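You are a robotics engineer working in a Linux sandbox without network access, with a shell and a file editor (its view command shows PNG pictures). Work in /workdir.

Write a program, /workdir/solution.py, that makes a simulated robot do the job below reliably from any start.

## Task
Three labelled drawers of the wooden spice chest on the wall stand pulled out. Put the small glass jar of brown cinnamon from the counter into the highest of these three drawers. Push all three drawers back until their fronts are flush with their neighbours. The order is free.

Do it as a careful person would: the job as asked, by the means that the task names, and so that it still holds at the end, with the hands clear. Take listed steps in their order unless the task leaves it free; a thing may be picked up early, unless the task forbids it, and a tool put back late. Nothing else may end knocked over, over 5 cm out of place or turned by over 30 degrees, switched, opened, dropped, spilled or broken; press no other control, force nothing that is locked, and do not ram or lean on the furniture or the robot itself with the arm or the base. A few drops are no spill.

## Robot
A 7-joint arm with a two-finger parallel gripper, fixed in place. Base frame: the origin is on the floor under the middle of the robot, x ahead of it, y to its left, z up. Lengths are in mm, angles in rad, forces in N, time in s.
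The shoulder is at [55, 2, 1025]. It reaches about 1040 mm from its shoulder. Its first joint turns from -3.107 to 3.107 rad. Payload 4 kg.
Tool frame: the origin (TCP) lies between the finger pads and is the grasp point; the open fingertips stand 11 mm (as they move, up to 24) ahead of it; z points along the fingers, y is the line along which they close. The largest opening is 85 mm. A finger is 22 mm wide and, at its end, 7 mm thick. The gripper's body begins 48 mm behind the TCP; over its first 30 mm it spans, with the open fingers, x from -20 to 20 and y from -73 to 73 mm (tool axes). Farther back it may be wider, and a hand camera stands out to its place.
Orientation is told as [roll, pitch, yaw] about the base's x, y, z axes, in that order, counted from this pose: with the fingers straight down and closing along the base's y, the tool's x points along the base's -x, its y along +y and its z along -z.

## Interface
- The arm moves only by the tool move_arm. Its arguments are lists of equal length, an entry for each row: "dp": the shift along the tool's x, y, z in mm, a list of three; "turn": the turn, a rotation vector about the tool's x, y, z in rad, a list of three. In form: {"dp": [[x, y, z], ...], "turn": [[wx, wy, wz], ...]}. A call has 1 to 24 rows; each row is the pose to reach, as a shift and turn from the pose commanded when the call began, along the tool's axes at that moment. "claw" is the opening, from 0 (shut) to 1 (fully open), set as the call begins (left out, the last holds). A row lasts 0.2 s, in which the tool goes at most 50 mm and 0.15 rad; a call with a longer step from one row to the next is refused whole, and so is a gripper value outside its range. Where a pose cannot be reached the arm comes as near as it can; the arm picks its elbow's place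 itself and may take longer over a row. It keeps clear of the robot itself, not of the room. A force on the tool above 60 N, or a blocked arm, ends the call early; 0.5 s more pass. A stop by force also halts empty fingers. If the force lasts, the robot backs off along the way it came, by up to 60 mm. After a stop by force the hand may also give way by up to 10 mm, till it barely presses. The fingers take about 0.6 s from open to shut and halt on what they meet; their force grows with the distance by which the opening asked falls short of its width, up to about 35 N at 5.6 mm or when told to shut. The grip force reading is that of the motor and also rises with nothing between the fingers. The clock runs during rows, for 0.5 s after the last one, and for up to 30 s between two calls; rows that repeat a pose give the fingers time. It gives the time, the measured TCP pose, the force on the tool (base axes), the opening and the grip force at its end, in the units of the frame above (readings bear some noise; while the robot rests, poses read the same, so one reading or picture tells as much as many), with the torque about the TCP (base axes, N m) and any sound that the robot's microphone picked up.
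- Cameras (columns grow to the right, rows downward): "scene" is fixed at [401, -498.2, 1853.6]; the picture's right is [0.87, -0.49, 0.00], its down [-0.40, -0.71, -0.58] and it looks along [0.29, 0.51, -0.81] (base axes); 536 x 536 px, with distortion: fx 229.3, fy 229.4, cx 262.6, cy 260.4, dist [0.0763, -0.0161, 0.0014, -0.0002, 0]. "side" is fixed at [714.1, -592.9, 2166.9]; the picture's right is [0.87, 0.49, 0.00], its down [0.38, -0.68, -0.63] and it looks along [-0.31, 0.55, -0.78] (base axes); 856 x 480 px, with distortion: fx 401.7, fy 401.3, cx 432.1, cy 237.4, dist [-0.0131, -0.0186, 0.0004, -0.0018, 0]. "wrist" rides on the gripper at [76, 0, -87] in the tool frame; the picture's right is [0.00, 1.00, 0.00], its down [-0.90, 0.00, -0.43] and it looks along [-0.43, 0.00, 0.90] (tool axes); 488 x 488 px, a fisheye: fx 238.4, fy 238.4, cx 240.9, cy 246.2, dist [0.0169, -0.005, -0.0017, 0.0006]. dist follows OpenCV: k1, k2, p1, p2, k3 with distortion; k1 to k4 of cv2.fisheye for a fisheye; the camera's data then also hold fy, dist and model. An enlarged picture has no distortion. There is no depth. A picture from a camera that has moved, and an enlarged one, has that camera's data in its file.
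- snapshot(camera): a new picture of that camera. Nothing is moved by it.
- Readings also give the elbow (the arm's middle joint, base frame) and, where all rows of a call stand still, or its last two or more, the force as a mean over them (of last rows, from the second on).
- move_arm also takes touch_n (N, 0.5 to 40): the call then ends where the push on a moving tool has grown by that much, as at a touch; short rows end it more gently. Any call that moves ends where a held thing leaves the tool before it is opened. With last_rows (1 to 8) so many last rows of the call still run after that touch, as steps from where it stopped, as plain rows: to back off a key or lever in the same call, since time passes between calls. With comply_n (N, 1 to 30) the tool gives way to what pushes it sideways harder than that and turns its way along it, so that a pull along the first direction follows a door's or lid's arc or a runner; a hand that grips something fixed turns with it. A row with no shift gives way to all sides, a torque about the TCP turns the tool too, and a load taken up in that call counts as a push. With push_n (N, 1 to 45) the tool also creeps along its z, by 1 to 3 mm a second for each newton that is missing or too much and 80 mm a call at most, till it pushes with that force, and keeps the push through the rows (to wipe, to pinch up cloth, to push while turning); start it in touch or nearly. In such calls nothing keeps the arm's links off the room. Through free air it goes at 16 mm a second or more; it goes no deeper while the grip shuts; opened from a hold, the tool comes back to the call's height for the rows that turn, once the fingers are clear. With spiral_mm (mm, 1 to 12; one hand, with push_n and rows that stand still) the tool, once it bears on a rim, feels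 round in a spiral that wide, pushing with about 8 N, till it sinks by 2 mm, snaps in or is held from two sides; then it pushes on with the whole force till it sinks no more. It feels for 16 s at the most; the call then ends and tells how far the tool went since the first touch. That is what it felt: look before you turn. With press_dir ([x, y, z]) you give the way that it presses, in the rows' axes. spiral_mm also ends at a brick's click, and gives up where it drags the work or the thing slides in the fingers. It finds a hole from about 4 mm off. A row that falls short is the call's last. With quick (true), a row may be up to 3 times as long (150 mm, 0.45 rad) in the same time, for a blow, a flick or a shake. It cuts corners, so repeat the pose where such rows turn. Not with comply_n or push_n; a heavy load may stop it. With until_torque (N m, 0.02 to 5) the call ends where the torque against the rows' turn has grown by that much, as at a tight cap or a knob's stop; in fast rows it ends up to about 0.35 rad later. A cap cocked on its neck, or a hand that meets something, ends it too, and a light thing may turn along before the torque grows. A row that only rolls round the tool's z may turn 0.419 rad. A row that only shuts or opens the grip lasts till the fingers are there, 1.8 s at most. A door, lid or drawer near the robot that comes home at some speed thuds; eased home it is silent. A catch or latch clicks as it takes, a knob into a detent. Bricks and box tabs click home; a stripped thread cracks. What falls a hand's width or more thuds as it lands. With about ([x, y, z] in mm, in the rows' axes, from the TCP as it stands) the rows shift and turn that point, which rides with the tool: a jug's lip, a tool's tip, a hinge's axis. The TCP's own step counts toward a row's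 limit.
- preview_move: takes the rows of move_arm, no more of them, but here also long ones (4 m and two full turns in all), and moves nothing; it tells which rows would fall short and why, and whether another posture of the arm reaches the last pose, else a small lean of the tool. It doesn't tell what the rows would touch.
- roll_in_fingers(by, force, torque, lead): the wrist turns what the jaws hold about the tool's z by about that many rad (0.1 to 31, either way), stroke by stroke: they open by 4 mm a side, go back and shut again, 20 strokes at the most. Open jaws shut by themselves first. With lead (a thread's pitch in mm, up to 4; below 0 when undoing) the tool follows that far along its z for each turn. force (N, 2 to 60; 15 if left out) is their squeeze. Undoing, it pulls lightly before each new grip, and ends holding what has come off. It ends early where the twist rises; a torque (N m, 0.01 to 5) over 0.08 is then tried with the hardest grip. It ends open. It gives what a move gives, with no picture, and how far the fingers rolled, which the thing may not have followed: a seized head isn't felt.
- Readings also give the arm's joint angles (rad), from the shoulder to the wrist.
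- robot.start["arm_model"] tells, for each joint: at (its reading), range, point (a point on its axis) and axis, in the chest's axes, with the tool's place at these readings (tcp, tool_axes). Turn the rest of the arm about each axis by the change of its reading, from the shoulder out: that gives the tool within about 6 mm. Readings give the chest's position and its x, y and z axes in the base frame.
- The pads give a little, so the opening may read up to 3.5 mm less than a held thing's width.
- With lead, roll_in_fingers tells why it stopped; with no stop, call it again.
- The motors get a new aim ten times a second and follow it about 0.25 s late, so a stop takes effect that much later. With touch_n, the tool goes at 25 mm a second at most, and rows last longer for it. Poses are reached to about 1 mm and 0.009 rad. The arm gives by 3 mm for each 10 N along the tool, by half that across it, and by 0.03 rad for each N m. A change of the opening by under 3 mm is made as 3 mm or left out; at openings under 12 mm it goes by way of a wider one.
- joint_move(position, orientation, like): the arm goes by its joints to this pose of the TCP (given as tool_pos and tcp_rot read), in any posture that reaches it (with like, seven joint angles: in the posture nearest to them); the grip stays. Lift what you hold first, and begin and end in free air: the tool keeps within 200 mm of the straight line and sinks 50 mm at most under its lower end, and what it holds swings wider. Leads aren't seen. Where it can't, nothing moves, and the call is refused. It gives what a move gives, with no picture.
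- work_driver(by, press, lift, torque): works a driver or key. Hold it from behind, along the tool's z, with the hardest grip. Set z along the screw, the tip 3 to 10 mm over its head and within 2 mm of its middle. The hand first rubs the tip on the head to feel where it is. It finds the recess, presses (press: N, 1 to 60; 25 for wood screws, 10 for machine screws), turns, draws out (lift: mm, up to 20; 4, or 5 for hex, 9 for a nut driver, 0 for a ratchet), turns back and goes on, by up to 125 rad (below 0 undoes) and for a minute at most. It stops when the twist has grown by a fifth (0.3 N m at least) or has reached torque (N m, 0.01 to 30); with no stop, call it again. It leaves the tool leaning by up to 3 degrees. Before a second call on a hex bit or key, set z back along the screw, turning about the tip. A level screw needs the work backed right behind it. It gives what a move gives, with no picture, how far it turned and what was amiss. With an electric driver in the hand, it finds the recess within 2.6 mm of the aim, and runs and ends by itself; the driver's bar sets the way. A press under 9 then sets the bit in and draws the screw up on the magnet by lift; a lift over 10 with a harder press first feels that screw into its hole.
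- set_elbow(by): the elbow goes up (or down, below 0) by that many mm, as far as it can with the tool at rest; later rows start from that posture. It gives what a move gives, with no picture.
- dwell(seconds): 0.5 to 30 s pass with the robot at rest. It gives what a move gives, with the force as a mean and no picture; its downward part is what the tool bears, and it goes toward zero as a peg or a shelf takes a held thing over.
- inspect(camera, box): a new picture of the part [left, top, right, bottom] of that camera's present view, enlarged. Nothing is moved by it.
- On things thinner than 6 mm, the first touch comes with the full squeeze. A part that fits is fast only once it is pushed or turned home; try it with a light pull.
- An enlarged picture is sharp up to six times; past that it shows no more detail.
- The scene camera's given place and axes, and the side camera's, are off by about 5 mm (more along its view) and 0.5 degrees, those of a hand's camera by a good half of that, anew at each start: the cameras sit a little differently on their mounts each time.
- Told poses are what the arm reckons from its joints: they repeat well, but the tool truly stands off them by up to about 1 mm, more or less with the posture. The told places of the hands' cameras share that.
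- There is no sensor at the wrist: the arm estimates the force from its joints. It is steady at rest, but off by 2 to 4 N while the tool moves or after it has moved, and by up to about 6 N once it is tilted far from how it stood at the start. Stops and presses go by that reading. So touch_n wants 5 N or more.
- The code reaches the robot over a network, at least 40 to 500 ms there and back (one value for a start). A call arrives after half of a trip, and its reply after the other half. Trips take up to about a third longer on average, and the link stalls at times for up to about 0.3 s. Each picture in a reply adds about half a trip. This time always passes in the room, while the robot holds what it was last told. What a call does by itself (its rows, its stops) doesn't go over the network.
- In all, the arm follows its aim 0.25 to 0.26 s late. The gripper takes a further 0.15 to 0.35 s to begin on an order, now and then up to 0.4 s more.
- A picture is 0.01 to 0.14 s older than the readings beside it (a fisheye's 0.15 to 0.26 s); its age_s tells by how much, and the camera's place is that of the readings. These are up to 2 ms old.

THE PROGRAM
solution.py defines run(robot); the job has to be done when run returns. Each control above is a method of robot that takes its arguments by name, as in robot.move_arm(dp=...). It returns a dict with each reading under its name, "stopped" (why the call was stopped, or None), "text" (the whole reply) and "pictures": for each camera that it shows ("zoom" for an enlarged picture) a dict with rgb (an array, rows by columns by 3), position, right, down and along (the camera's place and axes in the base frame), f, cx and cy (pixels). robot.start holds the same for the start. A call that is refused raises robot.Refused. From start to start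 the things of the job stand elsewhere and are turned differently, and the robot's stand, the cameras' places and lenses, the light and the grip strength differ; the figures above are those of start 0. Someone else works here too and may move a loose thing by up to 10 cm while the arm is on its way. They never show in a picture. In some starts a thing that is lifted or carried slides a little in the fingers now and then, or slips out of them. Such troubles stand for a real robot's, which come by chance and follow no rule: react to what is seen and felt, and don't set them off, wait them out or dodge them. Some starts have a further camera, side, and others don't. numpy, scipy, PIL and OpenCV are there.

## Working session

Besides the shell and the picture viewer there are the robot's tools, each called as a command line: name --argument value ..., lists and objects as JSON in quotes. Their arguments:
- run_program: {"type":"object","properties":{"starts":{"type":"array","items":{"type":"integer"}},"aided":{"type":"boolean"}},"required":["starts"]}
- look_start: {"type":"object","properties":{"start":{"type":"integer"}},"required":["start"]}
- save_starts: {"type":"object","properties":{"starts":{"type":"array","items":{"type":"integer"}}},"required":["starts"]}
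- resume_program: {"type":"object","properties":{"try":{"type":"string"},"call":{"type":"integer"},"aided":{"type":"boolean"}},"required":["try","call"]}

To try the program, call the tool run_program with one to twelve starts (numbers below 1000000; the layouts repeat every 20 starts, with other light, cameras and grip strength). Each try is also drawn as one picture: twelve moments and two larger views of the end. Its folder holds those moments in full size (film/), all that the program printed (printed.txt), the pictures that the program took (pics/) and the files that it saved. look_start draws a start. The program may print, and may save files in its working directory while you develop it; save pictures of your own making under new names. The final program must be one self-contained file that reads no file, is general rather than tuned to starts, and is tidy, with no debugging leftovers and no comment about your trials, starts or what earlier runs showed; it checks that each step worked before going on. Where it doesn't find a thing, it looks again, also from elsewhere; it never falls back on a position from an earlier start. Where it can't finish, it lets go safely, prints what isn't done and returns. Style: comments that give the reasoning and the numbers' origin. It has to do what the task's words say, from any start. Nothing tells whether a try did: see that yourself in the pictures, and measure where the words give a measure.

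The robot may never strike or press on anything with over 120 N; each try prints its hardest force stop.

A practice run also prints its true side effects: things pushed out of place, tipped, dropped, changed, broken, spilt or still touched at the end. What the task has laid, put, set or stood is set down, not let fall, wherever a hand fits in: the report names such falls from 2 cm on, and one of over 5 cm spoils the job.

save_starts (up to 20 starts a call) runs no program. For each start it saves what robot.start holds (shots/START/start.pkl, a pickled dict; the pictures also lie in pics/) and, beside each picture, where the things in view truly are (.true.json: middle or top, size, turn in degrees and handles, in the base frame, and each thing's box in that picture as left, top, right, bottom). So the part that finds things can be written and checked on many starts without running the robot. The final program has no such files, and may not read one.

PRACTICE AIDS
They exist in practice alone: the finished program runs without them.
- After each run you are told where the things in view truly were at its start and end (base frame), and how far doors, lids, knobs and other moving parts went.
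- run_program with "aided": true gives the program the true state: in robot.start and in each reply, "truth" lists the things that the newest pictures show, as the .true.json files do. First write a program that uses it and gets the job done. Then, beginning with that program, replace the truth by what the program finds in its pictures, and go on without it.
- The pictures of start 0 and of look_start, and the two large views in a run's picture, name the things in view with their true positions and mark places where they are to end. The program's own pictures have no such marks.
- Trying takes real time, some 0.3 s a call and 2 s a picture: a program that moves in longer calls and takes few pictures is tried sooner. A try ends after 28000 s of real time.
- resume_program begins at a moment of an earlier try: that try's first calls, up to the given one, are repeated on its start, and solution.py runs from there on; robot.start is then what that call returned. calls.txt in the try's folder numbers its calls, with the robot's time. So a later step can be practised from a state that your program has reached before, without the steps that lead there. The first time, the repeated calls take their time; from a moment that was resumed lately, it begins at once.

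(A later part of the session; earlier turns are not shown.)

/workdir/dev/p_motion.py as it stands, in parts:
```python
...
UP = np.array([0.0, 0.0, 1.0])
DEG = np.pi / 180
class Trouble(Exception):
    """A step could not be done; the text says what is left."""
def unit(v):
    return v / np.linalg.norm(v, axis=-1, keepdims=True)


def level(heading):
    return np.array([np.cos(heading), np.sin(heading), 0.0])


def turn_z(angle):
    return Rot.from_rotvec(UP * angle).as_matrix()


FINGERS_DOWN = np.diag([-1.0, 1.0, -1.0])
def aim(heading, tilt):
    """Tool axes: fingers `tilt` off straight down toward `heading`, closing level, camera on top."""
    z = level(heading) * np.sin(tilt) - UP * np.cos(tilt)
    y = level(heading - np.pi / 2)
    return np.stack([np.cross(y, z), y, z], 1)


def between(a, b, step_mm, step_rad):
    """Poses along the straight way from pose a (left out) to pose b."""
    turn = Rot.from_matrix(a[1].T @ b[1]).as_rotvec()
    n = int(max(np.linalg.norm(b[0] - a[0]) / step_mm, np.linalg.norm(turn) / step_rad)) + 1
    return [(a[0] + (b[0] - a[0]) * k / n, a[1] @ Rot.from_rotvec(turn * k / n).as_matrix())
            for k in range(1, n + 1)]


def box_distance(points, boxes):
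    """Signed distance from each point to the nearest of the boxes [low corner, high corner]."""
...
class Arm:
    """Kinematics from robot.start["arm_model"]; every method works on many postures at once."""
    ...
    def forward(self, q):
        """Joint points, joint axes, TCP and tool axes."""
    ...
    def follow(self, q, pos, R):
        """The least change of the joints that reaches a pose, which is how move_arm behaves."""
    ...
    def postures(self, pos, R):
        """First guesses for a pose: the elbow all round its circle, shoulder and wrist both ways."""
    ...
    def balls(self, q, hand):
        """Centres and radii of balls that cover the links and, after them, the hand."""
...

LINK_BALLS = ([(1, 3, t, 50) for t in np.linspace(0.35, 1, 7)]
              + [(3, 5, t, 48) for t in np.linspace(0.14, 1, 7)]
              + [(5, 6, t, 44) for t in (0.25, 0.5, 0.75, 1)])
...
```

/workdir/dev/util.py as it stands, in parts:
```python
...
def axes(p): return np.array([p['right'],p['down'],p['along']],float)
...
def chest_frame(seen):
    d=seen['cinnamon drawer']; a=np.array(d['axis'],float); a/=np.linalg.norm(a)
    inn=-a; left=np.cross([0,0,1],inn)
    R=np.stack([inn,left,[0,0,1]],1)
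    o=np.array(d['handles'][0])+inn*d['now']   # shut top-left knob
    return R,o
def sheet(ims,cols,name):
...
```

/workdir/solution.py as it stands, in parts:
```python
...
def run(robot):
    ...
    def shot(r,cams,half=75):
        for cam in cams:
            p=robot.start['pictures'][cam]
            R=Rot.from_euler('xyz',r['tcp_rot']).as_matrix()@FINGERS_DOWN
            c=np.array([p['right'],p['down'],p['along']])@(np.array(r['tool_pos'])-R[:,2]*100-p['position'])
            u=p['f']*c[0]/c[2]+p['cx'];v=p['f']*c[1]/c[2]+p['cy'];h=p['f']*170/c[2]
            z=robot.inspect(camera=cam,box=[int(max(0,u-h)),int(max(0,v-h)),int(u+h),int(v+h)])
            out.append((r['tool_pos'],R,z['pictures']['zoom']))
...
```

View /workdir/dev/a.png

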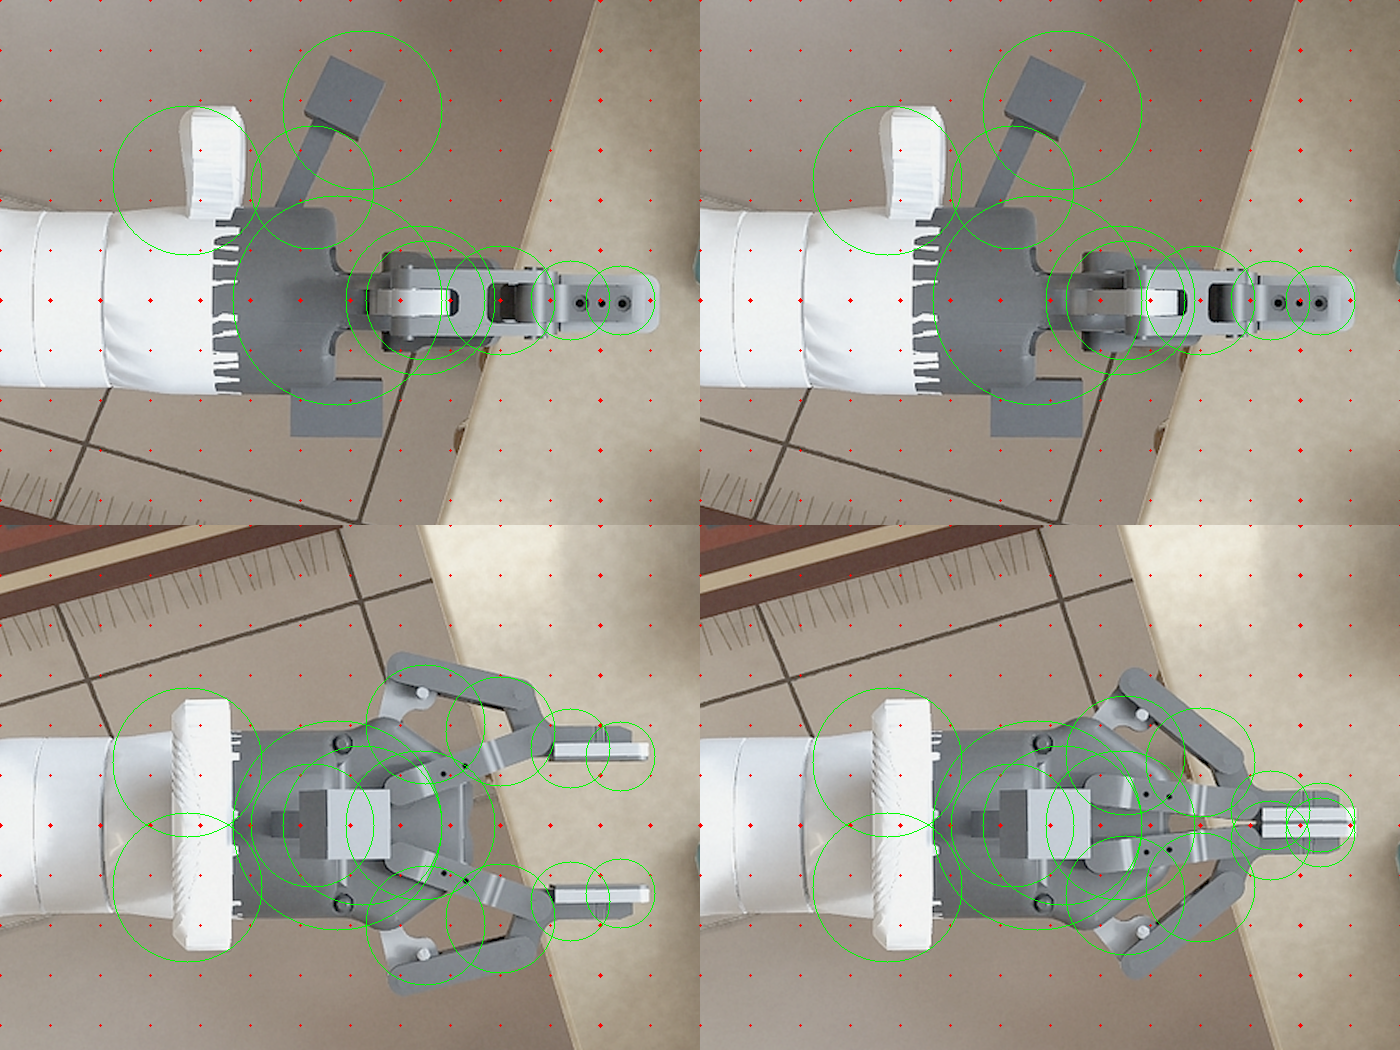

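View /workdir/dev/b.png

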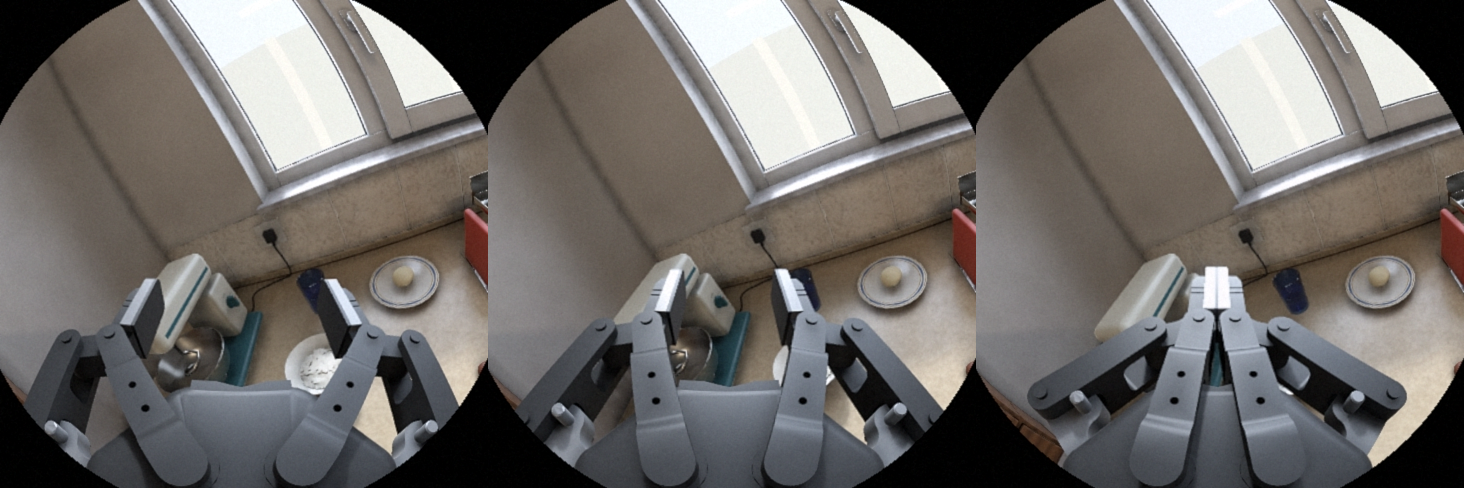

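```bash
cd /workdir; python3 - <<'EOF'
s=open('dev/p_motion.py').read()
s=s[:s.index('LINK_BALLS = (')]
s+='''LINK_BALLS = ([(1, 3, t, 60) for t in np.linspace(0.35, 1, 7)]
              + [(3, 5, t, 58) for t in np.linspace(0.14, 1, 7)]
              + [(5, 6, t, 46) for t in (0.25, 0.5, 0.75, 1)])
BODY_BALLS = [(0, 0, -160, 41), (0, 0, -128, 41), (0, 22, -92, 24), (0, -22, -92, 24),
              (0, 0, -65, 23), (81, 0, -102, 24), (55, 0, -118, 16), (-44, 0, -100, 20),
              (-44, 0, -114, 20), (58, 30, -155, 27), (58, 0, -155, 27), (58, -30, -155, 27)]


def hand_balls(opening, tips=True):
    rows = [(opening / 2 + 10, -32, 18), (opening / 4 + 36, -54, 20), (opening / 8 + 46, -76, 21)]
    if tips:
        rows += [(opening / 2 + 5, 12, 14), (opening / 2 + 7, -8, 14)]
    return np.array(BODY_BALLS + [(0, s * y, z, r) for s in (1, -1) for y, z, r in rows], float)


OWN_BOXES = [[(-80, 140, 700), (-25, 198, 1520)], [(-95, 60, 1495), (56, 270, 1610)],
             [(-80, -150, 0), (160, 200, 900)]]


class Mover:
    """Plans and makes the moves. `room` gives the distance of points to the furniture."""

    def __init__(self, robot):
        self.robot, self.arm = robot, Arm(robot.start)
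        self.random = np.random.default_rng(0)
        self.note(robot.start)

    def note(self, reply):
        self.q = np.array(reply['joint angles'])
        self.pos = np.array(reply['tool_pos'])
        self.axes = Rot.from_euler('xyz', reply['tcp_rot']).as_matrix() @ FINGERS_DOWN
        self.force = np.array(reply['contact_force'])
        self.opening = reply['grip_width']
        self.stopped = reply['stopped']
        log('state', reply['time'], self.pos, self.q, self.force, self.opening, self.stopped,
            {k: v for k, v in reply.items() if k not in self.robot.start and 'joints allow' not in k})

    def gaps(self, q, hand, room):
        centres, radii = self.arm.balls(q, hand)
        return np.minimum(room(centres), box_distance(centres, OWN_BOXES)) - radii

    def rate(self, options, hand, room, least, q=None):
        """Rank ways to do a piece of work: options are (cost, poses), all with as many poses."""
        seeds = [self.arm.postures(*poses[0]) if q is None else q[None] for _, poses in options]
        which = np.repeat(np.arange(len(options)), [len(s) for s in seeds])
        q = np.concatenate(seeds)
        first, gap, slack = None, np.full(len(q), np.inf), np.full(len(q), np.inf)
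        link_gap = gap.copy()
        for k in range(len(options[0][1])):
            if not len(q):
                return []
            pos = np.array([poses[k][0] for _, poses in options])[which]
            R = np.array([poses[k][1] for _, poses in options])[which]
            q, reached = self.arm.follow(q, pos, R)
            first = q if first is None else first
            gaps = self.gaps(q, hand, room)
            gap = np.minimum(gap, gaps.min(1))
            link_gap = np.minimum(link_gap, gaps[:, :len(LINK_BALLS)].min(1))
            slack = np.minimum(slack, self.arm.slack(q))
            keep = reached & (gap > least) & (slack > 0.1)
            q, first, which, gap, link_gap, slack = (
                v[keep] for v in (q, first, which, gap, link_gap, slack))
        cost = (np.array([c for c, _ in options])[which] + 0.25 * np.linalg.norm(first - self.q, axis=1)
                - np.minimum(gap, 40) / 20 - np.minimum(link_gap, 50) / 25 - 4 * np.minimum(slack, 0.5))
        return [(first[i], options[which[i]][1], cost[i], gap[i], slack[i]) for i in np.argsort(cost)]

    def route(self, goal, hand, room, upright=None):
        """A short way in joint space that keeps clear: two via postures, improved by random search."""
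        ends = np.array([self.q, goal])
        allowed = np.minimum(self.gaps(ends, hand, room).min(0) - 3, 12)
        t = np.linspace(0, 1, 4 + int(np.abs(goal - self.q).max() / 0.25))[:, None]

        def judge(vias):
            knots = np.concatenate([np.tile(self.q, (len(vias), 1, 1)), vias,
                                    np.tile(goal, (len(vias), 1, 1))], 1)
            q = (knots[:, :-1, None] * (1 - t) + knots[:, 1:, None] * t).reshape(-1, 7)
            gaps = self.gaps(q, hand, room).reshape(len(vias), -1, len(allowed))
            short = np.maximum(allowed - gaps, 0).max((1, 2))
            cost = (np.linalg.norm(np.diff(knots, axis=1), axis=2).sum(1) + 0.5 * short + 3 * (short > 0)
                    + 8 * (np.maximum(1 - gaps.min(2) / 35, 0) ** 2).mean(1))
            if upright is not None:
                lean = 1 - (self.arm.forward(q)[3] @ upright)[:, 2].reshape(len(vias), -1)
                cost += 20 * lean.max(1)
            return cost, short

        best = (self.q + (goal - self.q) * np.array([[1 / 3], [2 / 3]]))[None]
        (cost,), (short,) = judge(best)
        straight = cost
        for spread in (0.6, 0.4, 0.3, 0.2, 0.15, 0.1, 0.05) * 3:
            if short == 0 and spread == 0.6 and cost < np.linalg.norm(goal - self.q) + 1.5:
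                break
            noise = self.random.normal(0, spread, (60, 3, 7)) * (self.random.random((60, 1, 7)) < 0.6)
            vias = np.clip(best + noise[:, :1] + 0.5 * noise[:, 1:], self.arm.range[:, 0] + 0.1,
                           self.arm.range[:, 1] - 0.1)
            costs, shorts = judge(vias)
            k = np.argmin(costs)
            if costs[k] < cost:
                best, cost, short = vias[k:k + 1], costs[k], shorts[k]
        log('route', round(straight, 2), round(cost, 2), round(short, 1), np.linalg.norm(goal - self.q))
        if short > 0:
            return None
        return [goal] if cost == straight else [*best[0], goal]

    def travel(self, way):
        for knot in way:
            begin = self.q
            n = int(np.abs(knot - begin).max() / 0.8) + 1
            for k in range(1, n + 1):
                q = begin + (knot - begin) * k / n
                _, _, pos, R = self.arm.forward(q)
                try:
                    self.note(self.robot.joint_move(
                        position=pos[0].tolist(), like=q.tolist(),
                        orientation=Rot.from_matrix(R[0] @ FINGERS_DOWN).as_euler('xyz').tolist()))
                except self.robot.Refused as refusal:
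                    log('refused', refusal, q)
                    return False
                if self.stopped:
                    return False
        return True

    def go_to_best(self, options, work_hand, work_room, least, hand, room, upright=None):
        """Go to the first pose of the best option that can be got to; give its poses."""
        ranked = self.rate(options, work_hand, work_room, least)
        log('ranked', len(ranked), ranked[0][2:] if ranked else None)
        tried = []
        for q, poses, *_ in ranked:
            if any(np.abs(q - other).max() < 0.35 for other in tried):
                continue
            if self.gaps(q, hand, room).min() < least:
                continue
            tried.append(q)
            way = self.route(q, hand, room, upright)
            if way and self.travel(way):
                return poses
            if len(tried) == 8:
                break
        return None

    def line(self, poses, step=20, **how):
        """Straight moves through the poses, `step` mm a row; False if stopped on the way."""
        rows, last = [], (self.pos, self.axes)
        for pose in poses:
            rows += between(last, pose, step, step / 300)
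            last = pose
        for k in range(0, len(rows), 24):
            part = rows[k:k + 24]
            self.note(self.robot.move_arm(
                dp=[(self.axes.T @ (pos - self.pos)).tolist() for pos, _ in part],
                turn=[Rot.from_matrix(self.axes.T @ R).as_rotvec().tolist() for _, R in part], **how))
            if self.stopped:
                return False
        return True

    def shift(self, by, step=20, **how):
        return self.line([(self.pos + by, self.axes)], step, **how)

    def grip(self, opening):
        self.note(self.robot.move_arm(dp=[[0, 0, 0]], turn=[[0, 0, 0]], claw=opening / 85))
'''
open('dev/p_motion.py','w').write(s)
EOF
cat > dev/p_aided.py <<'EOF'
import pickle, time
np.set_printoptions(precision=2, suppress=True, linewidth=200)
def log(*a): print(*a)

COLUMN, ROW = 150.0, 108.0
PANEL_X, PANEL_THICK, PANEL_HALF, PANEL_TOP, PANEL_BOTTOM = 21, 12, 70, 60, -42
FLOOR = -33
KNOB_X = -5
JAR_HEIGHT, JAR_RADIUS = 84, 25
GRIP_DEPTH = 16
GRIP_TILT = 45 * DEG
CAMERA = np.array([76.0, 0, -87])

class Chest:
    def __init__(self, origin, heading, out):
        self.origin, self.heading, self.out = origin, heading, out
        self.axes = turn_z(heading)
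    def knob(self, d, out=None):
        return self.origin + self.axes @ [-(self.out.get(d, 0) if out is None else out), -COLUMN * d[0], -ROW * d[1]]
    def room(self, without=None, hollow=None, counter=1000, unknown=False):
        z0 = self.origin[2]
        boxes = [[(KNOB_X - (125 if unknown else 0), -3 * COLUMN - 82, -2 * ROW - 58), (200, 82, 76)] , [(150, -2000, -2000), (900, 2000, 2000)],
                 [(-200, -1500, -2000), (200, -4.3 * COLUMN, 1200 - z0)]]
        if hollow: boxes[0][0] = (PANEL_X, *boxes[0][0][1:]); boxes.append([(KNOB_X, -3 * COLUMN - 82, -2 * ROW - 58), (30, 82, 16)])
        for d, out in self.out.items():
            if d == without: continue
            at = np.array([-out, -COLUMN * d[0], -ROW * d[1]])
            if d == hollow:
                boxes += [at + [(PANEL_X, -PANEL_HALF, PANEL_BOTTOM), (PANEL_X + PANEL_THICK, PANEL_HALF, PANEL_TOP)],
                          at + [(KNOB_X, -PANEL_HALF, PANEL_BOTTOM), (PANEL_X, PANEL_HALF, 15)],
                          at + [(PANEL_X, 61, PANEL_BOTTOM), (170, PANEL_HALF, 42)], at + [(PANEL_X, -PANEL_HALF, PANEL_BOTTOM), (170, -61, 42)]]
            else:
                boxes += [at + [(KNOB_X, -PANEL_HALF, PANEL_BOTTOM), (170, PANEL_HALF, PANEL_TOP)]]
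        return lambda p: np.minimum(box_distance((p - self.origin) @ self.axes, boxes), p[..., 2] - counter)

def run(robot):
    m = Mover(robot); rec = []
    def snap(tag, zoom=None):
        r = robot.snapshot(camera='wrist')
        rec.append(dict(tag=tag, pic=r['pictures']['wrist'], truth=r.get('truth'), pos=m.pos, axes=m.axes, opening=m.opening, q=m.q))
        for o in r.get('truth', []): seen[o['name']] = o
        if zoom:
            z = robot.inspect(camera='wrist', box=zoom); rec[-1]['zoom'] = z['pictures']['zoom']
    seen = {o['name']: o for o in robot.start['truth']}
    d = seen['cinnamon drawer']; inn = -unit(np.array(d['axis']))
    chest = Chest(np.array(d['handles'][0]) + inn * d['now'], np.arctan2(inn[1], inn[0]), {(0, 0): 120, (2, 1): 80, (1, 2): 100})
    try: job(robot, m, chest, snap, seen)
    finally: pickle.dump(dict(rec=rec, origin=chest.origin, heading=chest.heading), open('rec.pkl', 'wb'))

def look_options(target, headings, tilts, dists, best):
    return [(abs(h - best[0]) + abs(t - best[1]) + abs(d - best[2]) / 150,
             [(target - aim(h, t) @ (CAMERA + [0, 0, d]), aim(h, t))]) for h in headings for t in tilts for d in dists]

def push(m, chest, d, snap):
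    inn = chest.axes[:, 0]; face = chest.knob(d) + inn * KNOB_X; out = chest.out[d]
    options = []
    for yaw in np.arange(-30, 31, 15) * DEG:
        for tilt in np.arange(45, 91, 15) * DEG:
            R = aim(chest.heading + yaw, tilt)
            tip = R @ [11 * (tilt < 85 * DEG), 7 * np.sign(R[:, 1] @ inn) * (abs(yaw) > 0.1), 24]
            options.append((2 * abs(yaw) + 1.5 * (np.pi / 2 - tilt), [(face + inn * s - tip, R) for s in np.linspace(-35, out, 5)]))
    poses = m.go_to_best(options, hand_balls(0, False), chest.room(without=d), 10, hand_balls(0), chest.room())
    if not poses: raise Trouble('no push')
    R = poses[0][1]; log('push', d, R[:, 2] @ chest.axes)
    m.line(poses[:1]); snap(f'prepush{d}')
    home = poses[-1][0]
    def rep(t): log('  ', t, 'to home', (m.pos - home) @ chest.axes, 'force', m.force @ chest.axes, m.stopped)
    rep('start')
    m.line([(poses[0][0] + inn * 30, R)]); rep('near')
    m.line([(poses[0][0] + inn * 45, R)], 3); rep('in')
    m.line([(home - inn * 12, R)], 8); rep('most')
    m.line([(home + inn * 12, R)], 1.5, touch_n=12); rep('home')
    m.shift(-inn * 60); chest.out.pop(d); snap(f'pushed{d}')

def job(robot, m, chest, snap, seen):
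    inn = chest.axes[:, 0]
    unknown = chest.room(unknown=True)
    gap = m.gaps(m.q, hand_balls(85), unknown).min()
    log('gap', gap)
    if gap < 20: m.shift(-inn * (30 - gap))
    log('gap', m.gaps(m.q, hand_balls(85), unknown).min())
    m.grip(0)
    mid = chest.knob((1.5, 1), 30)
    opts = look_options(mid, chest.heading + np.arange(-45, 46, 15) * DEG, np.arange(45, 91, 15) * DEG, (320, 380, 440), (chest.heading, 70 * DEG, 380))
    if not m.go_to_best(opts, hand_balls(0), unknown, 25, hand_balls(0), unknown): raise Trouble('no look')
    log('look', m.axes[:, 2] @ chest.axes); snap('chest')
    for d in ((1, 2), (2, 1)): push(m, chest, d, snap)
    # jar
    def lid(): return np.array(seen['cinnamon jar']['centre']) + UP * 42
    spot = chest.origin + chest.axes @ [-510, -750, 0]; spot[2] = 950
    h0 = np.arctan2(*(spot - m.arm.shoulder)[1::-1])
    opts = look_options(spot, h0 + np.arange(-30, 31, 15) * DEG, np.arange(15, 46, 15) * DEG, (300, 350, 400), (h0, 25 * DEG, 350))
    if not m.go_to_best(opts, hand_balls(0), chest.room(), 25, hand_balls(0), chest.room()): raise Trouble('no look')
    m.grip(85); snap('counter')
    g = lid() - UP * GRIP_DEPTH; h0 = np.arctan2(*(g - m.arm.shoulder)[1::-1])
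    opts = []
    for yaw in np.arange(-45, 46, 15) * DEG:
        R = aim(h0 + yaw, GRIP_TILT)
        opts.append((abs(yaw), [(g - R[:, 2] * s, R) for s in (160, 100, 50, 0)] + [(g + UP * s, R) for s in (60, 130)]))
    poses = m.go_to_best(opts, hand_balls(85), chest.room(counter=900), 5, hand_balls(85), chest.room())
    if not poses: raise Trouble('no grasp')
    R = poses[0][1]
    for s in (160, 80, 0):
        m.line([(lid() - UP * GRIP_DEPTH - R[:, 2] * s, R)]); snap(f'jar{s}', [150, 160, 330, 340]); log('jar', lid())
    m.grip(0); snap('gripped', [150, 160, 330, 340])
    m.shift(UP * 30, 8); snap('lift30'); m.shift(UP * 120); snap('lifted'); log('jar', seen['cinnamon jar'])
    d = (0, 0)
    foot = chest.knob(d) + inn * (PANEL_X + PANEL_THICK + 70) + UP * FLOOR
    hang = JAR_HEIGHT - GRIP_DEPTH
    up_in_tool = aim(0, GRIP_TILT).T @ UP
    jar_balls = np.array([[*(up_in_tool * z), 29] for z in (-hang + 14, -hang + 40, 0)])
    opts = []
    for yaw in np.arange(-30, 31, 15) * DEG:
        for lean in (0, 10 * DEG, 20 * DEG):
            poses = []
            for back, rise, share in ((150, 118, 1), (100, 118, 1), (50, 118, 1), (15, 112, 1), (8, 75, 0.7), (3, 40, 0.3), (0, 15, 0), (0, 0, 0)):
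                R = aim(chest.heading + yaw, GRIP_TILT + lean * share)
                poses.append((foot - level(chest.heading + yaw) * back + UP * rise + R @ up_in_tool * hang, R))
            opts.append((2 * abs(yaw) + 2 * lean, poses))
    poses = m.go_to_best(opts, hand_balls(50), chest.room(hollow=d), 2, np.r_[hand_balls(50), jar_balls], chest.room(), up_in_tool)
    if not poses: raise Trouble('no place')
    log('place', poses[0][1][:, 2] @ chest.axes)
    m.line(poses[:1]); snap('carried'); m.line(poses[1:4], 15); snap('over')
    m.line(poses[4:-1], 10); snap('above')
    m.line([(poses[-1][0] - UP * 10, poses[-1][1])], 1.5, touch_n=6); log('down', m.pos - poses[-1][0]); snap('down')
    m.grip(68); snap('released')
    m.line([(m.pos - m.axes[:, 2] * 45 + UP * 10, m.axes)], 10); snap('back')
    m.line([(m.pos - m.axes[:, 2] * 30 - inn * 50, m.axes)]); snap('back2'); log('jar', seen['cinnamon jar'])
    m.grip(0)
    push(m, chest, d, snap)
    opts = look_options(mid, chest.heading + np.arange(-45, 46, 15) * DEG, np.arange(45, 91, 15) * DEG, (280, 320, 380), (chest.heading, 60 * DEG, 300))
    m.go_to_best(opts, hand_balls(0), chest.room(), 25, hand_balls(0), chest.room()); snap('end')
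EOF
cat dev/p_motion.py dev/p_aided.py > solution.py
```

```text
(no output)
```

run_program --starts '[0]' --aided true

```text
start 0: the program crashed; ended at 64 s after 50 calls; force stops 0; side effects: spice is still touched; picture: runs/006_start0/film.png
truly, at the start (base frame, mm): cinnamon jar middle [449.0, -414.0, 909.0], turned 128.0 degrees; cinnamon drawer middle [450.0, 485.0, 1290.0], slid to 120.0 (shut 0.0, open 125.0); sugar drawer middle [690.0, 301.0, 1182.0], slid to 80.0 (shut 0.0, open 125.0); walnut drawer middle [570.0, 393.0, 1074.0], slid to 100.0 (shut 0.0, open 125.0); walnut middle [584.0, 386.0, 1062.0], turned -43.0 degrees
truly, at the end (base frame, mm): cinnamon jar middle [449.0, -413.0, 1059.0], turned 128.0 degrees; cinnamon drawer middle [450.0, 485.0, 1290.0], slid to 120.0 (shut 0.0, open 125.0); sugar drawer middle [747.0, 358.0, 1182.0], slid to -0.0 (shut 0.0, open 125.0); walnut drawer middle [641.0, 464.0, 1074.0], slid to -0.0 (shut 0.0, open 125.0); chestnut middle [537.0, -481.0, 877.0], turned 135.0 degrees; flour bowl middle [812.0, -317.0, 894.0], turned 135.0 degrees
truly, parts that move: cinnamon drawer slides from 0 (shut) to 125 (open) mm: 120 at the start, 120 to 120 on the way, 120 at the end; sugar drawer slides from 0 (shut) to 125 (open) mm: 80 at the start, -0 to 80 on the way, -0 at the end; walnut drawer slides from 0 (shut) to 125 (open) mm: 100 at the start, -0 to 100 on the way, -0 at the end; mahlab drawer slides from 0 (shut) to 125 (open) mm: 0 at the start, 0 to 0 on the way, 0 at the end; aniseed drawer slides from 0 (shut) to 125 (open) mm: 0 at the start, 0 to 0 on the way, 0 at the end; sage drawer slides from 0 (shut) to 125 (open) mm: 0 at the start, 0 to 0 on the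 way, 0 at the end; linden drawer slides from 0 (shut) to 125 (open) mm: 0 at the start, 0 to 0 on the way, 0 at the end; garlic drawer slides from 0 (shut) to 125 (open) mm: 0 at the start, 0 to 0 on the way, 0 at the end
asked; the commanded pose now lies on the row's line, as far along as the tool got
state 43.9 [ 625.9  237.4 1183.4] [-0.84  0.59 -1.36  1.9   0.87 -0.14 -0.23] [ 2.7 -0.7  0. ] 0.0 None {}
ranked 1412 (np.float64(-5.538859664379695), np.float64(101.57829284667969), np.float64(0.9519463411109512))
route 1.5 1.5 0.0 1.4954954920823558
state 46.4 [ 649.1  -76.6 1136.3] [-1.18  0.4  -1.25  1.74  0.56  0.41 -0.21] [ 1.2 -1.9  0.1] 0.0 None {}
state 48.9 [ 483.  -270.7 1140.3] [-1.54  0.23 -1.2   1.58  0.36  0.97 -0.29] [ 2.4 -1.   1.2] 0.0 None {}
state 50.5 [ 482.7 -270.8 1139.8] [-1.54  0.23 -1.2   1.58  0.36  0.97 -0.29] [ 0.9 -1.3 -0.4] 85.3 None {'mean force': [0.92, -1.3, -0.36]}
ranked 274 (np.float64(-3.763119207781219), np.float64(12.514718610879186), np.float64(0.5408239745363512))
route 2.04 2.04 0.0 1.3560717886577662
state 52.4 [ 413.3 -348.7 1056. ] [-1.94  0.5  -1.42  1.78  0.49  0.77 -0.03] [ 3.1 -1.1 -0.3] 85.3 None {}
state 54.2 [ 340.5 -381.2 1048.1] [-2.35  0.79 -1.69  1.98  0.67  0.58  0.18] [ 1.4 -0.3 -1.3] 85.3 None {}
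state 55.0 [ 340.6 -380.9 1047.9] [-2.34  0.8  -1.69  1.97  0.67  0.61  0.19] [ 1.8 -1.1  0.4] 85.3 None {}
jar [ 449. -414.  951.]
state 56.6 [ 395.6 -399.2  992.1] [-2.08  0.77 -1.4   1.98  0.77  0.37  0.1 ] [ 2.5 -0.3 -1.7] 85.3 None {}
jar [ 449. -414.  951.]
state 58.2 [ 448.7 -413.3  934.8] [-1.79  0.77 -1.07  1.96  0.84  0.16  0.  ] [ 4.  -0.5 -0.2] 85.3 None {}
jar [ 449. -414.  951.]
state 60.3 [ 448.5 -412.9  935.2] [-1.78  0.76 -1.07  1.95  0.84  0.17 -0.  ] [ 1.2 -1.2  0.3] 47.6 None {'mean force': [2.37, -0.9, 0.06]}
state 61.9 [ 448.5 -413.5  964.5] [-1.85  0.77 -1.2   1.92  0.84  0.29 -0.01] [ 2.3 -1.5 -1.8] 47.6 None {}
state 64.1 [ 448.7 -412.9 1085. ] [-1.96  0.71 -1.5   1.71  0.65  0.64  0.1 ] [ 1.5 -2.4 -1. ] 47.6 None {}
jar {'name': 'cinnamon jar', 'centre': [449.0, -413.0, 1059.0], 'size': [50.0, 48.0, 84.0], 'yaw': 128.0, 'tilt': 0, 'foot_top_z': [1017.0, 1101.0]}
ranked 0 None
Traceback (most recent call last):
  File "solution.py", line 347, in run
    try: job(robot, m, chest, snap, seen)
         ~~~^^^^^^^^^^^^^^^^^^^^^^^^^^^^^
  File "solution.py", line 421, in job
    if not poses: raise Trouble('no place')
                  ^^^^^^^^^^^^^^^^^^^^^^^^^
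<run_path>.Trouble: no place
```

```bash
cd /workdir; head -48 runs/006_start0/printed.txt | cut -c1-330; cd dev; python3 -c "
from util import *
r=pickle.load(open('../runs/006_start0/rec.pkl','rb'))['rec']
print([x['tag'] for x in r])
g={x['tag']:x for x in r}
sheet([g['chest']['pic']['rgb'],g['prepush(1, 2)']['pic']['rgb'],g['pushed(2, 1)']['pic']['rgb'],g['counter']['pic']['rgb'],g['jar160']['zoom']['rgb'],g['jar80']['zoom']['rgb'],g['jar0']['pic']['rgb'],g['gripped']['zoom']['rgb']],4,'a.png')
"
```

```text
state 0.0 [ 373.7   -3.5 1129.2] [-2.   -0.53 -1.21  1.57 -0.5   1.75 -2.4 ] [0. 0. 0.] 85.3 None {}
gap 68.10716247558594
gap 68.10716247558594
state 1.6 [ 373.8   -3.5 1129.2] [-2.   -0.53 -1.21  1.57 -0.5   1.75 -2.4 ] [0. 0. 0.] 0.0 None {'mean force': [-0.02, 0.01, -0.01]}
ranked 1190 (np.float64(-5.006724229203595), np.float64(64.2186942592341), np.float64(0.552374693024801))
route 17.43 4.93 0.0 3.2749713823878897
state 4.0 [ 242.9 -220.2 1149.3] [-2.46 -0.41 -1.07  1.61 -0.29  1.64 -2.15] [ 0.2 -1.5  1.7] 0.0 None {}
state 6.0 [   0.3 -275.3 1156.3] [-2.87 -0.28 -0.91  1.64 -0.07  1.53 -1.92] [ 1.4 -0.4  0. ] 0.0 None {}
state 7.8 [  66.  -313.6 1098.4] [-2.74  0.14 -1.29  1.65  0.1   1.48 -1.62] [ 0.8 -1.2 -1. ] 0.0 None {}
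state 10.0 [ 149.4 -325.6 1121.8] [-2.76  0.62 -1.88  1.66  0.32  1.41 -1.39] [ 0.2 -0.9  1. ] 0.0 None {}
state 12.5 [ 389.3 -173.9 1171.2] [-2.14  0.72 -2.19  1.77  0.51  1.15 -0.8 ] [ 2.1 -3.1 -1.6] 0.0 None {}
state 14.9 [ 410.5  127.8 1268.7] [-1.5   0.83 -2.5   1.89  0.72  0.91 -0.24] [ 2.7 -1.7 -0.1] 0.0 None {}
look [ 0.86 -0.   -0.5 ]
ranked 222 (np.float64(-3.0091910575502108), np.float64(23.1722412109375), np.float64(0.2729338497069098))
route 1.82 1.82 0.0 1.8230329537074204
state 17.3 [ 434.9  267.5 1140.2] [-1.19  0.53 -1.98  2.08  0.51  0.36 -0.13] [0.2 1.  1.8] 0.0 None {}
state 19.6 [ 467.4  290.2 1082.5] [-0.87  0.23 -1.45  2.25  0.41 -0.17 -0.1 ] [ 3.4 -1.4  2.2] 0.0 None {}
push (1, 2) [ 0.87 -0.   -0.5 ]
state 20.4 [ 467.3  290.3 1082.5] [-0.86  0.21 -1.44  2.25  0.4  -0.17 -0.11] [ 1.7 -1.1  1.6] 0.0 None {}
   start to home [-134.96    0.09    0.03] force [ 0.42 -1.98  1.6 ] None
state 21.5 [ 489.2  311.7 1082.6] [-0.53  0.22 -1.14  2.19  0.33 -0.17 -0.06] [ 1.8 -0.2  0.1] 0.0 None {}
   near to home [-104.34   -0.26    0.13] force [ 1.13 -1.41  0.1 ] None
state 23.1 [ 498.1  321.5 1082.3] [-0.42  0.24 -1.04  2.16  0.3  -0.18 -0.03] [ 0.9 -2.1  0.6] 0.0 None {}
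   in to home [-91.12   0.38  -0.17] force [-0.85 -2.12  0.6 ] None
state 25.6 [ 554.7  376.7 1082.8] [ 0.07  0.33 -0.61  1.95  0.13 -0.11  0.1 ] [1.7 0.7 2.2] 0.0 None {}
   most to home [-12.07  -0.61   0.33] force [ 1.7  -0.71  2.2 ] None
state 28.5 [ 562.2  384.9 1083.5] [ 0.11  0.34 -0.58  1.92  0.12 -0.11  0.11] [-0.2 -2.6  0.7] 0.0 stopped in row 11: the force on the tool changed by as much as was asked; the commanded pose now lies on the row's line, as far along as the tool got {'stopped in row 11': "the force on the tool changed by as much as was asked; the
   home to home [-0.96 -0.12  1.03] force [-1.98 -1.7   0.7 ] stopped in row 11: the force on the tool changed by as much as was asked; the commanded pose now lies on the row's line, as far along as the tool got
state 29.9 [ 519.9  342.6 1082.3] [-0.17  0.26 -0.82  2.08  0.21 -0.15  0.04] [ 1.8 -1.5 -1.6] 0.0 None {}
ranked 782 (np.float64(-5.180232367538989), np.float64(38.94565963745117), np.float64(0.5227241193556473))
route 2.11 2.11 0.0 1.4974061305393822
state 32.0 [ 556.   293.2 1097.4] [-0.63  0.45 -1.2   2.05  0.53 -0.12 -0.06] [ 1.2 -0.7  0.7] 0.0 None {}
state 33.9 [ 588.2  197.6 1183.9] [-1.08  0.66 -1.59  2.    0.95 -0.06 -0.25] [ 2.3 -2.5 -0.7] 0.0 None {}
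push (2, 1) [ 0.97 -0.   -0.26]
state 34.7 [ 587.7  198.7 1183.4] [-1.08  0.63 -1.56  2.01  0.94 -0.11 -0.25] [-1.6  0.5  1.1] 0.0 None {}
   start to home [-114.85    0.19   -0.19] force [-0.78  1.48  1.1 ] None
state 35.8 [ 608.7  220.1 1184.2] [-0.95  0.6  -1.46  1.95  0.91 -0.1  -0.25] [ 1.9  0.3 -0.1] 0.0 None {}
   near to home [-84.87   0.47   0.61] force [ 1.56 -1.13 -0.1 ] None
state 37.3 [ 618.9  230.4 1183.4] [-0.89  0.59 -1.41  1.92  0.89 -0.12 -0.25] [-0.5  0.4  4.3] 0.0 None {}
   in to home [-70.37   0.54  -0.19] force [-0.07  0.64  4.3 ] None
state 39.5 [ 660.2  270.8 1183.3] [-0.64  0.59 -1.21  1.79  0.84 -0.13 -0.23] [-0.6 -1.6  1.7] 0.0 None {}
   most to home [-12.6   -0.1   -0.29] force [-1.56 -0.71  1.7 ] None
state 42.5 [ 668.7  278.9 1183.9] [-0.59  0.6  -1.17  1.76  0.83 -0.13 -0.22] [-2.1 -4.1  2.6] 0.0 stopped in row 12: the force on the tool changed by as much as was asked; the commanded pose now lies on the row's line, as far along as the tool got {'stopped in row 12': "the force on the tool changed by as much as was asked; the
   home to home [-0.87 -0.38  0.31] force [-4.38 -1.41  2.6 ] stopped in row 12: the force on the tool changed by as much as was asked; the commanded pose now lies on the row's line, as far along as the tool got
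state 43.9 [ 625.9  237.4 1183.4] [-0.84  0.59 -1.36  1.9   0.87 -0.14 -0.23] [ 2.7 -0.7  0. ] 0.0 None {}
ranked 1412 (np.float64(-5.538859664379695), np.float64(101.57829284667969), np.float64(0.9519463411109512))
route 1.5 1.5 0.0 1.4954954920823558
state 46.4 [ 649.1  -76.6 1136.3] [-1.18  0.4  -1.25  1.74  0.56  0.41 -0.21] [ 1.2 -1.9  0.1] 0.0 None {}
['chest', 'prepush(1, 2)', 'pushed(1, 2)', 'prepush(2, 1)', 'pushed(2, 1)', 'counter', 'jar160', 'jar80', 'jar0', 'gripped', 'lift30', 'lifted']
```

View /workdir/dev/a.png

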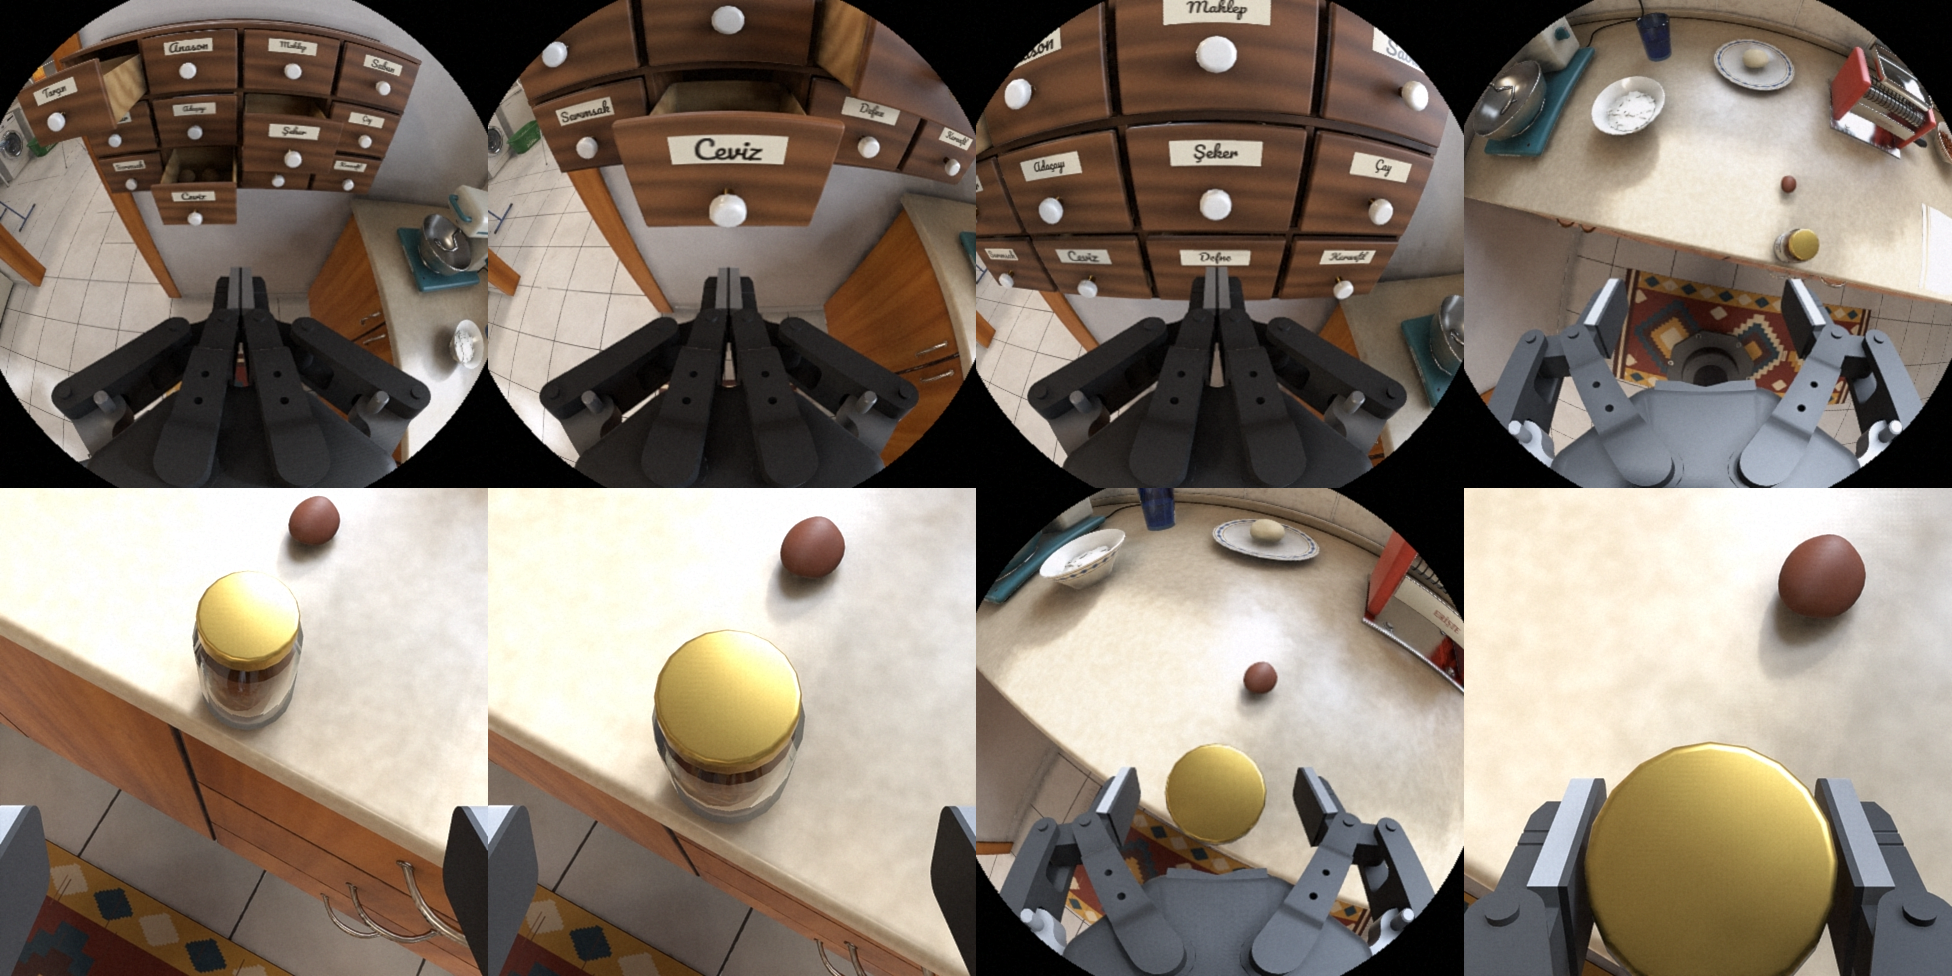

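```bash
cd /workdir/dev; cat > t1.py <<'EOF'
import util, sys
exec(open('p_motion.py').read()); exec(open('p_aided.py').read())
chest=Chest(np.zeros(3)+[0,0,1296],0,{(0,0):120}); room=chest.room(hollow=(0,0))
for tilt in (40,45):
  for depth in (16,22,26):
    for d in (66,72,78):
        R=aim(0,tilt*DEG); foot=chest.knob((0,0))+[33+d,0,FLOOR]
        h=hand_balls(50); c=foot+UP*(84-depth)+h[:,:3]@R.T
        g=room(c)-h[:,3]; k=np.argsort(g)[[0,2,4]]
        print(tilt,depth,d,[(h[i,:3].round().tolist(),round(g[i],1)) for i in k])
EOF
python3 t1.py
```

```text
40 16 66 [([0.0, 30.0, 12.0], np.float64(-1.2)), ([-44.0, 0.0, -100.0], np.float64(10.7)), ([0.0, -35.0, -32.0], np.float64(13.3))]
40 16 72 [([0.0, 30.0, 12.0], np.float64(-3.9)), ([-44.0, 0.0, -100.0], np.float64(7.2)), ([0.0, -35.0, -32.0], np.float64(13.3))]
40 16 78 [([0.0, 30.0, 12.0], np.float64(-4.2)), ([-44.0, 0.0, -100.0], np.float64(4.7)), ([0.0, -32.0, -8.0], np.float64(12.7))]
40 22 66 [([0.0, 30.0, 12.0], np.float64(-4.9)), ([-44.0, 0.0, -100.0], np.float64(6.4)), ([0.0, -35.0, -32.0], np.float64(10.4))]
40 22 72 [([0.0, 30.0, 12.0], np.float64(-9.6)), ([-44.0, 0.0, -100.0], np.float64(2.3)), ([0.0, -32.0, -8.0], np.float64(10.4))]
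40 22 78 [([0.0, 30.0, 12.0], np.float64(-10.2)), ([-44.0, 0.0, -100.0], np.float64(-0.9)), ([0.0, -32.0, -8.0], np.float64(7.2))]
40 26 66 [([0.0, 30.0, 12.0], np.float64(-5.7)), ([-44.0, 0.0, -100.0], np.float64(4.0)), ([0.0, -48.0, -54.0], np.float64(7.4))]
40 26 72 [([0.0, 30.0, 12.0], np.float64(-11.7)), ([-44.0, 0.0, -100.0], np.float64(-0.7)), ([0.0, -48.0, -54.0], np.float64(7.4))]
40 26 78 [([0.0, 30.0, 12.0], np.float64(-14.2)), ([-44.0, 0.0, -100.0], np.float64(-4.5)), ([0.0, -32.0, -8.0], np.float64(3.7))]
45 16 66 [([0.0, 30.0, 12.0], np.float64(-1.1)), ([0.0, 0.0, -65.0], np.float64(6.0)), ([0.0, -52.0, -76.0], np.float64(10.2))]
45 16 72 [([0.0, 30.0, 12.0], np.float64(-3.4)), ([-44.0, 0.0, -100.0], np.float64(3.0)), ([0.0, -35.0, -32.0], np.float64(12.3))]
45 16 78 [([0.0, 30.0, 12.0], np.float64(-3.5)), ([-44.0, 0.0, -100.0], np.float64(-1.2)), ([0.0, -35.0, -32.0], np.float64(12.3))]
45 22 66 [([0.0, 30.0, 12.0], np.float64(-5.2)), ([0.0, 0.0, -65.0], np.float64(2.0)), ([0.0, -52.0, -76.0], np.float64(4.8))]
45 22 72 [([0.0, 30.0, 12.0], np.float64(-9.2)), ([-44.0, 0.0, -100.0], np.float64(-0.2)), ([0.0, -48.0, -54.0], np.float64(8.1))]
45 22 78 [([0.0, 30.0, 12.0], np.float64(-9.5)), ([-44.0, 0.0, -100.0], np.float64(-5.4)), ([0.0, -32.0, -8.0], np.float64(7.0))]
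45 26 66 [([0.0, 30.0, 12.0], np.float64(-6.5)), ([0.0, 0.0, -65.0], np.float64(-0.2)), ([0.0, -52.0, -76.0], np.float64(1.4))]
45 26 72 [([0.0, 30.0, 12.0], np.float64(-12.4)), ([-44.0, 0.0, -100.0], np.float64(-1.6)), ([0.0, -48.0, -54.0], np.float64(4.6))]
45 26 78 [([0.0, 30.0, 12.0], np.float64(-13.5)), ([-44.0, 0.0, -100.0], np.float64(-7.3)), ([0.0, -32.0, -8.0], np.float64(3.6))]
```

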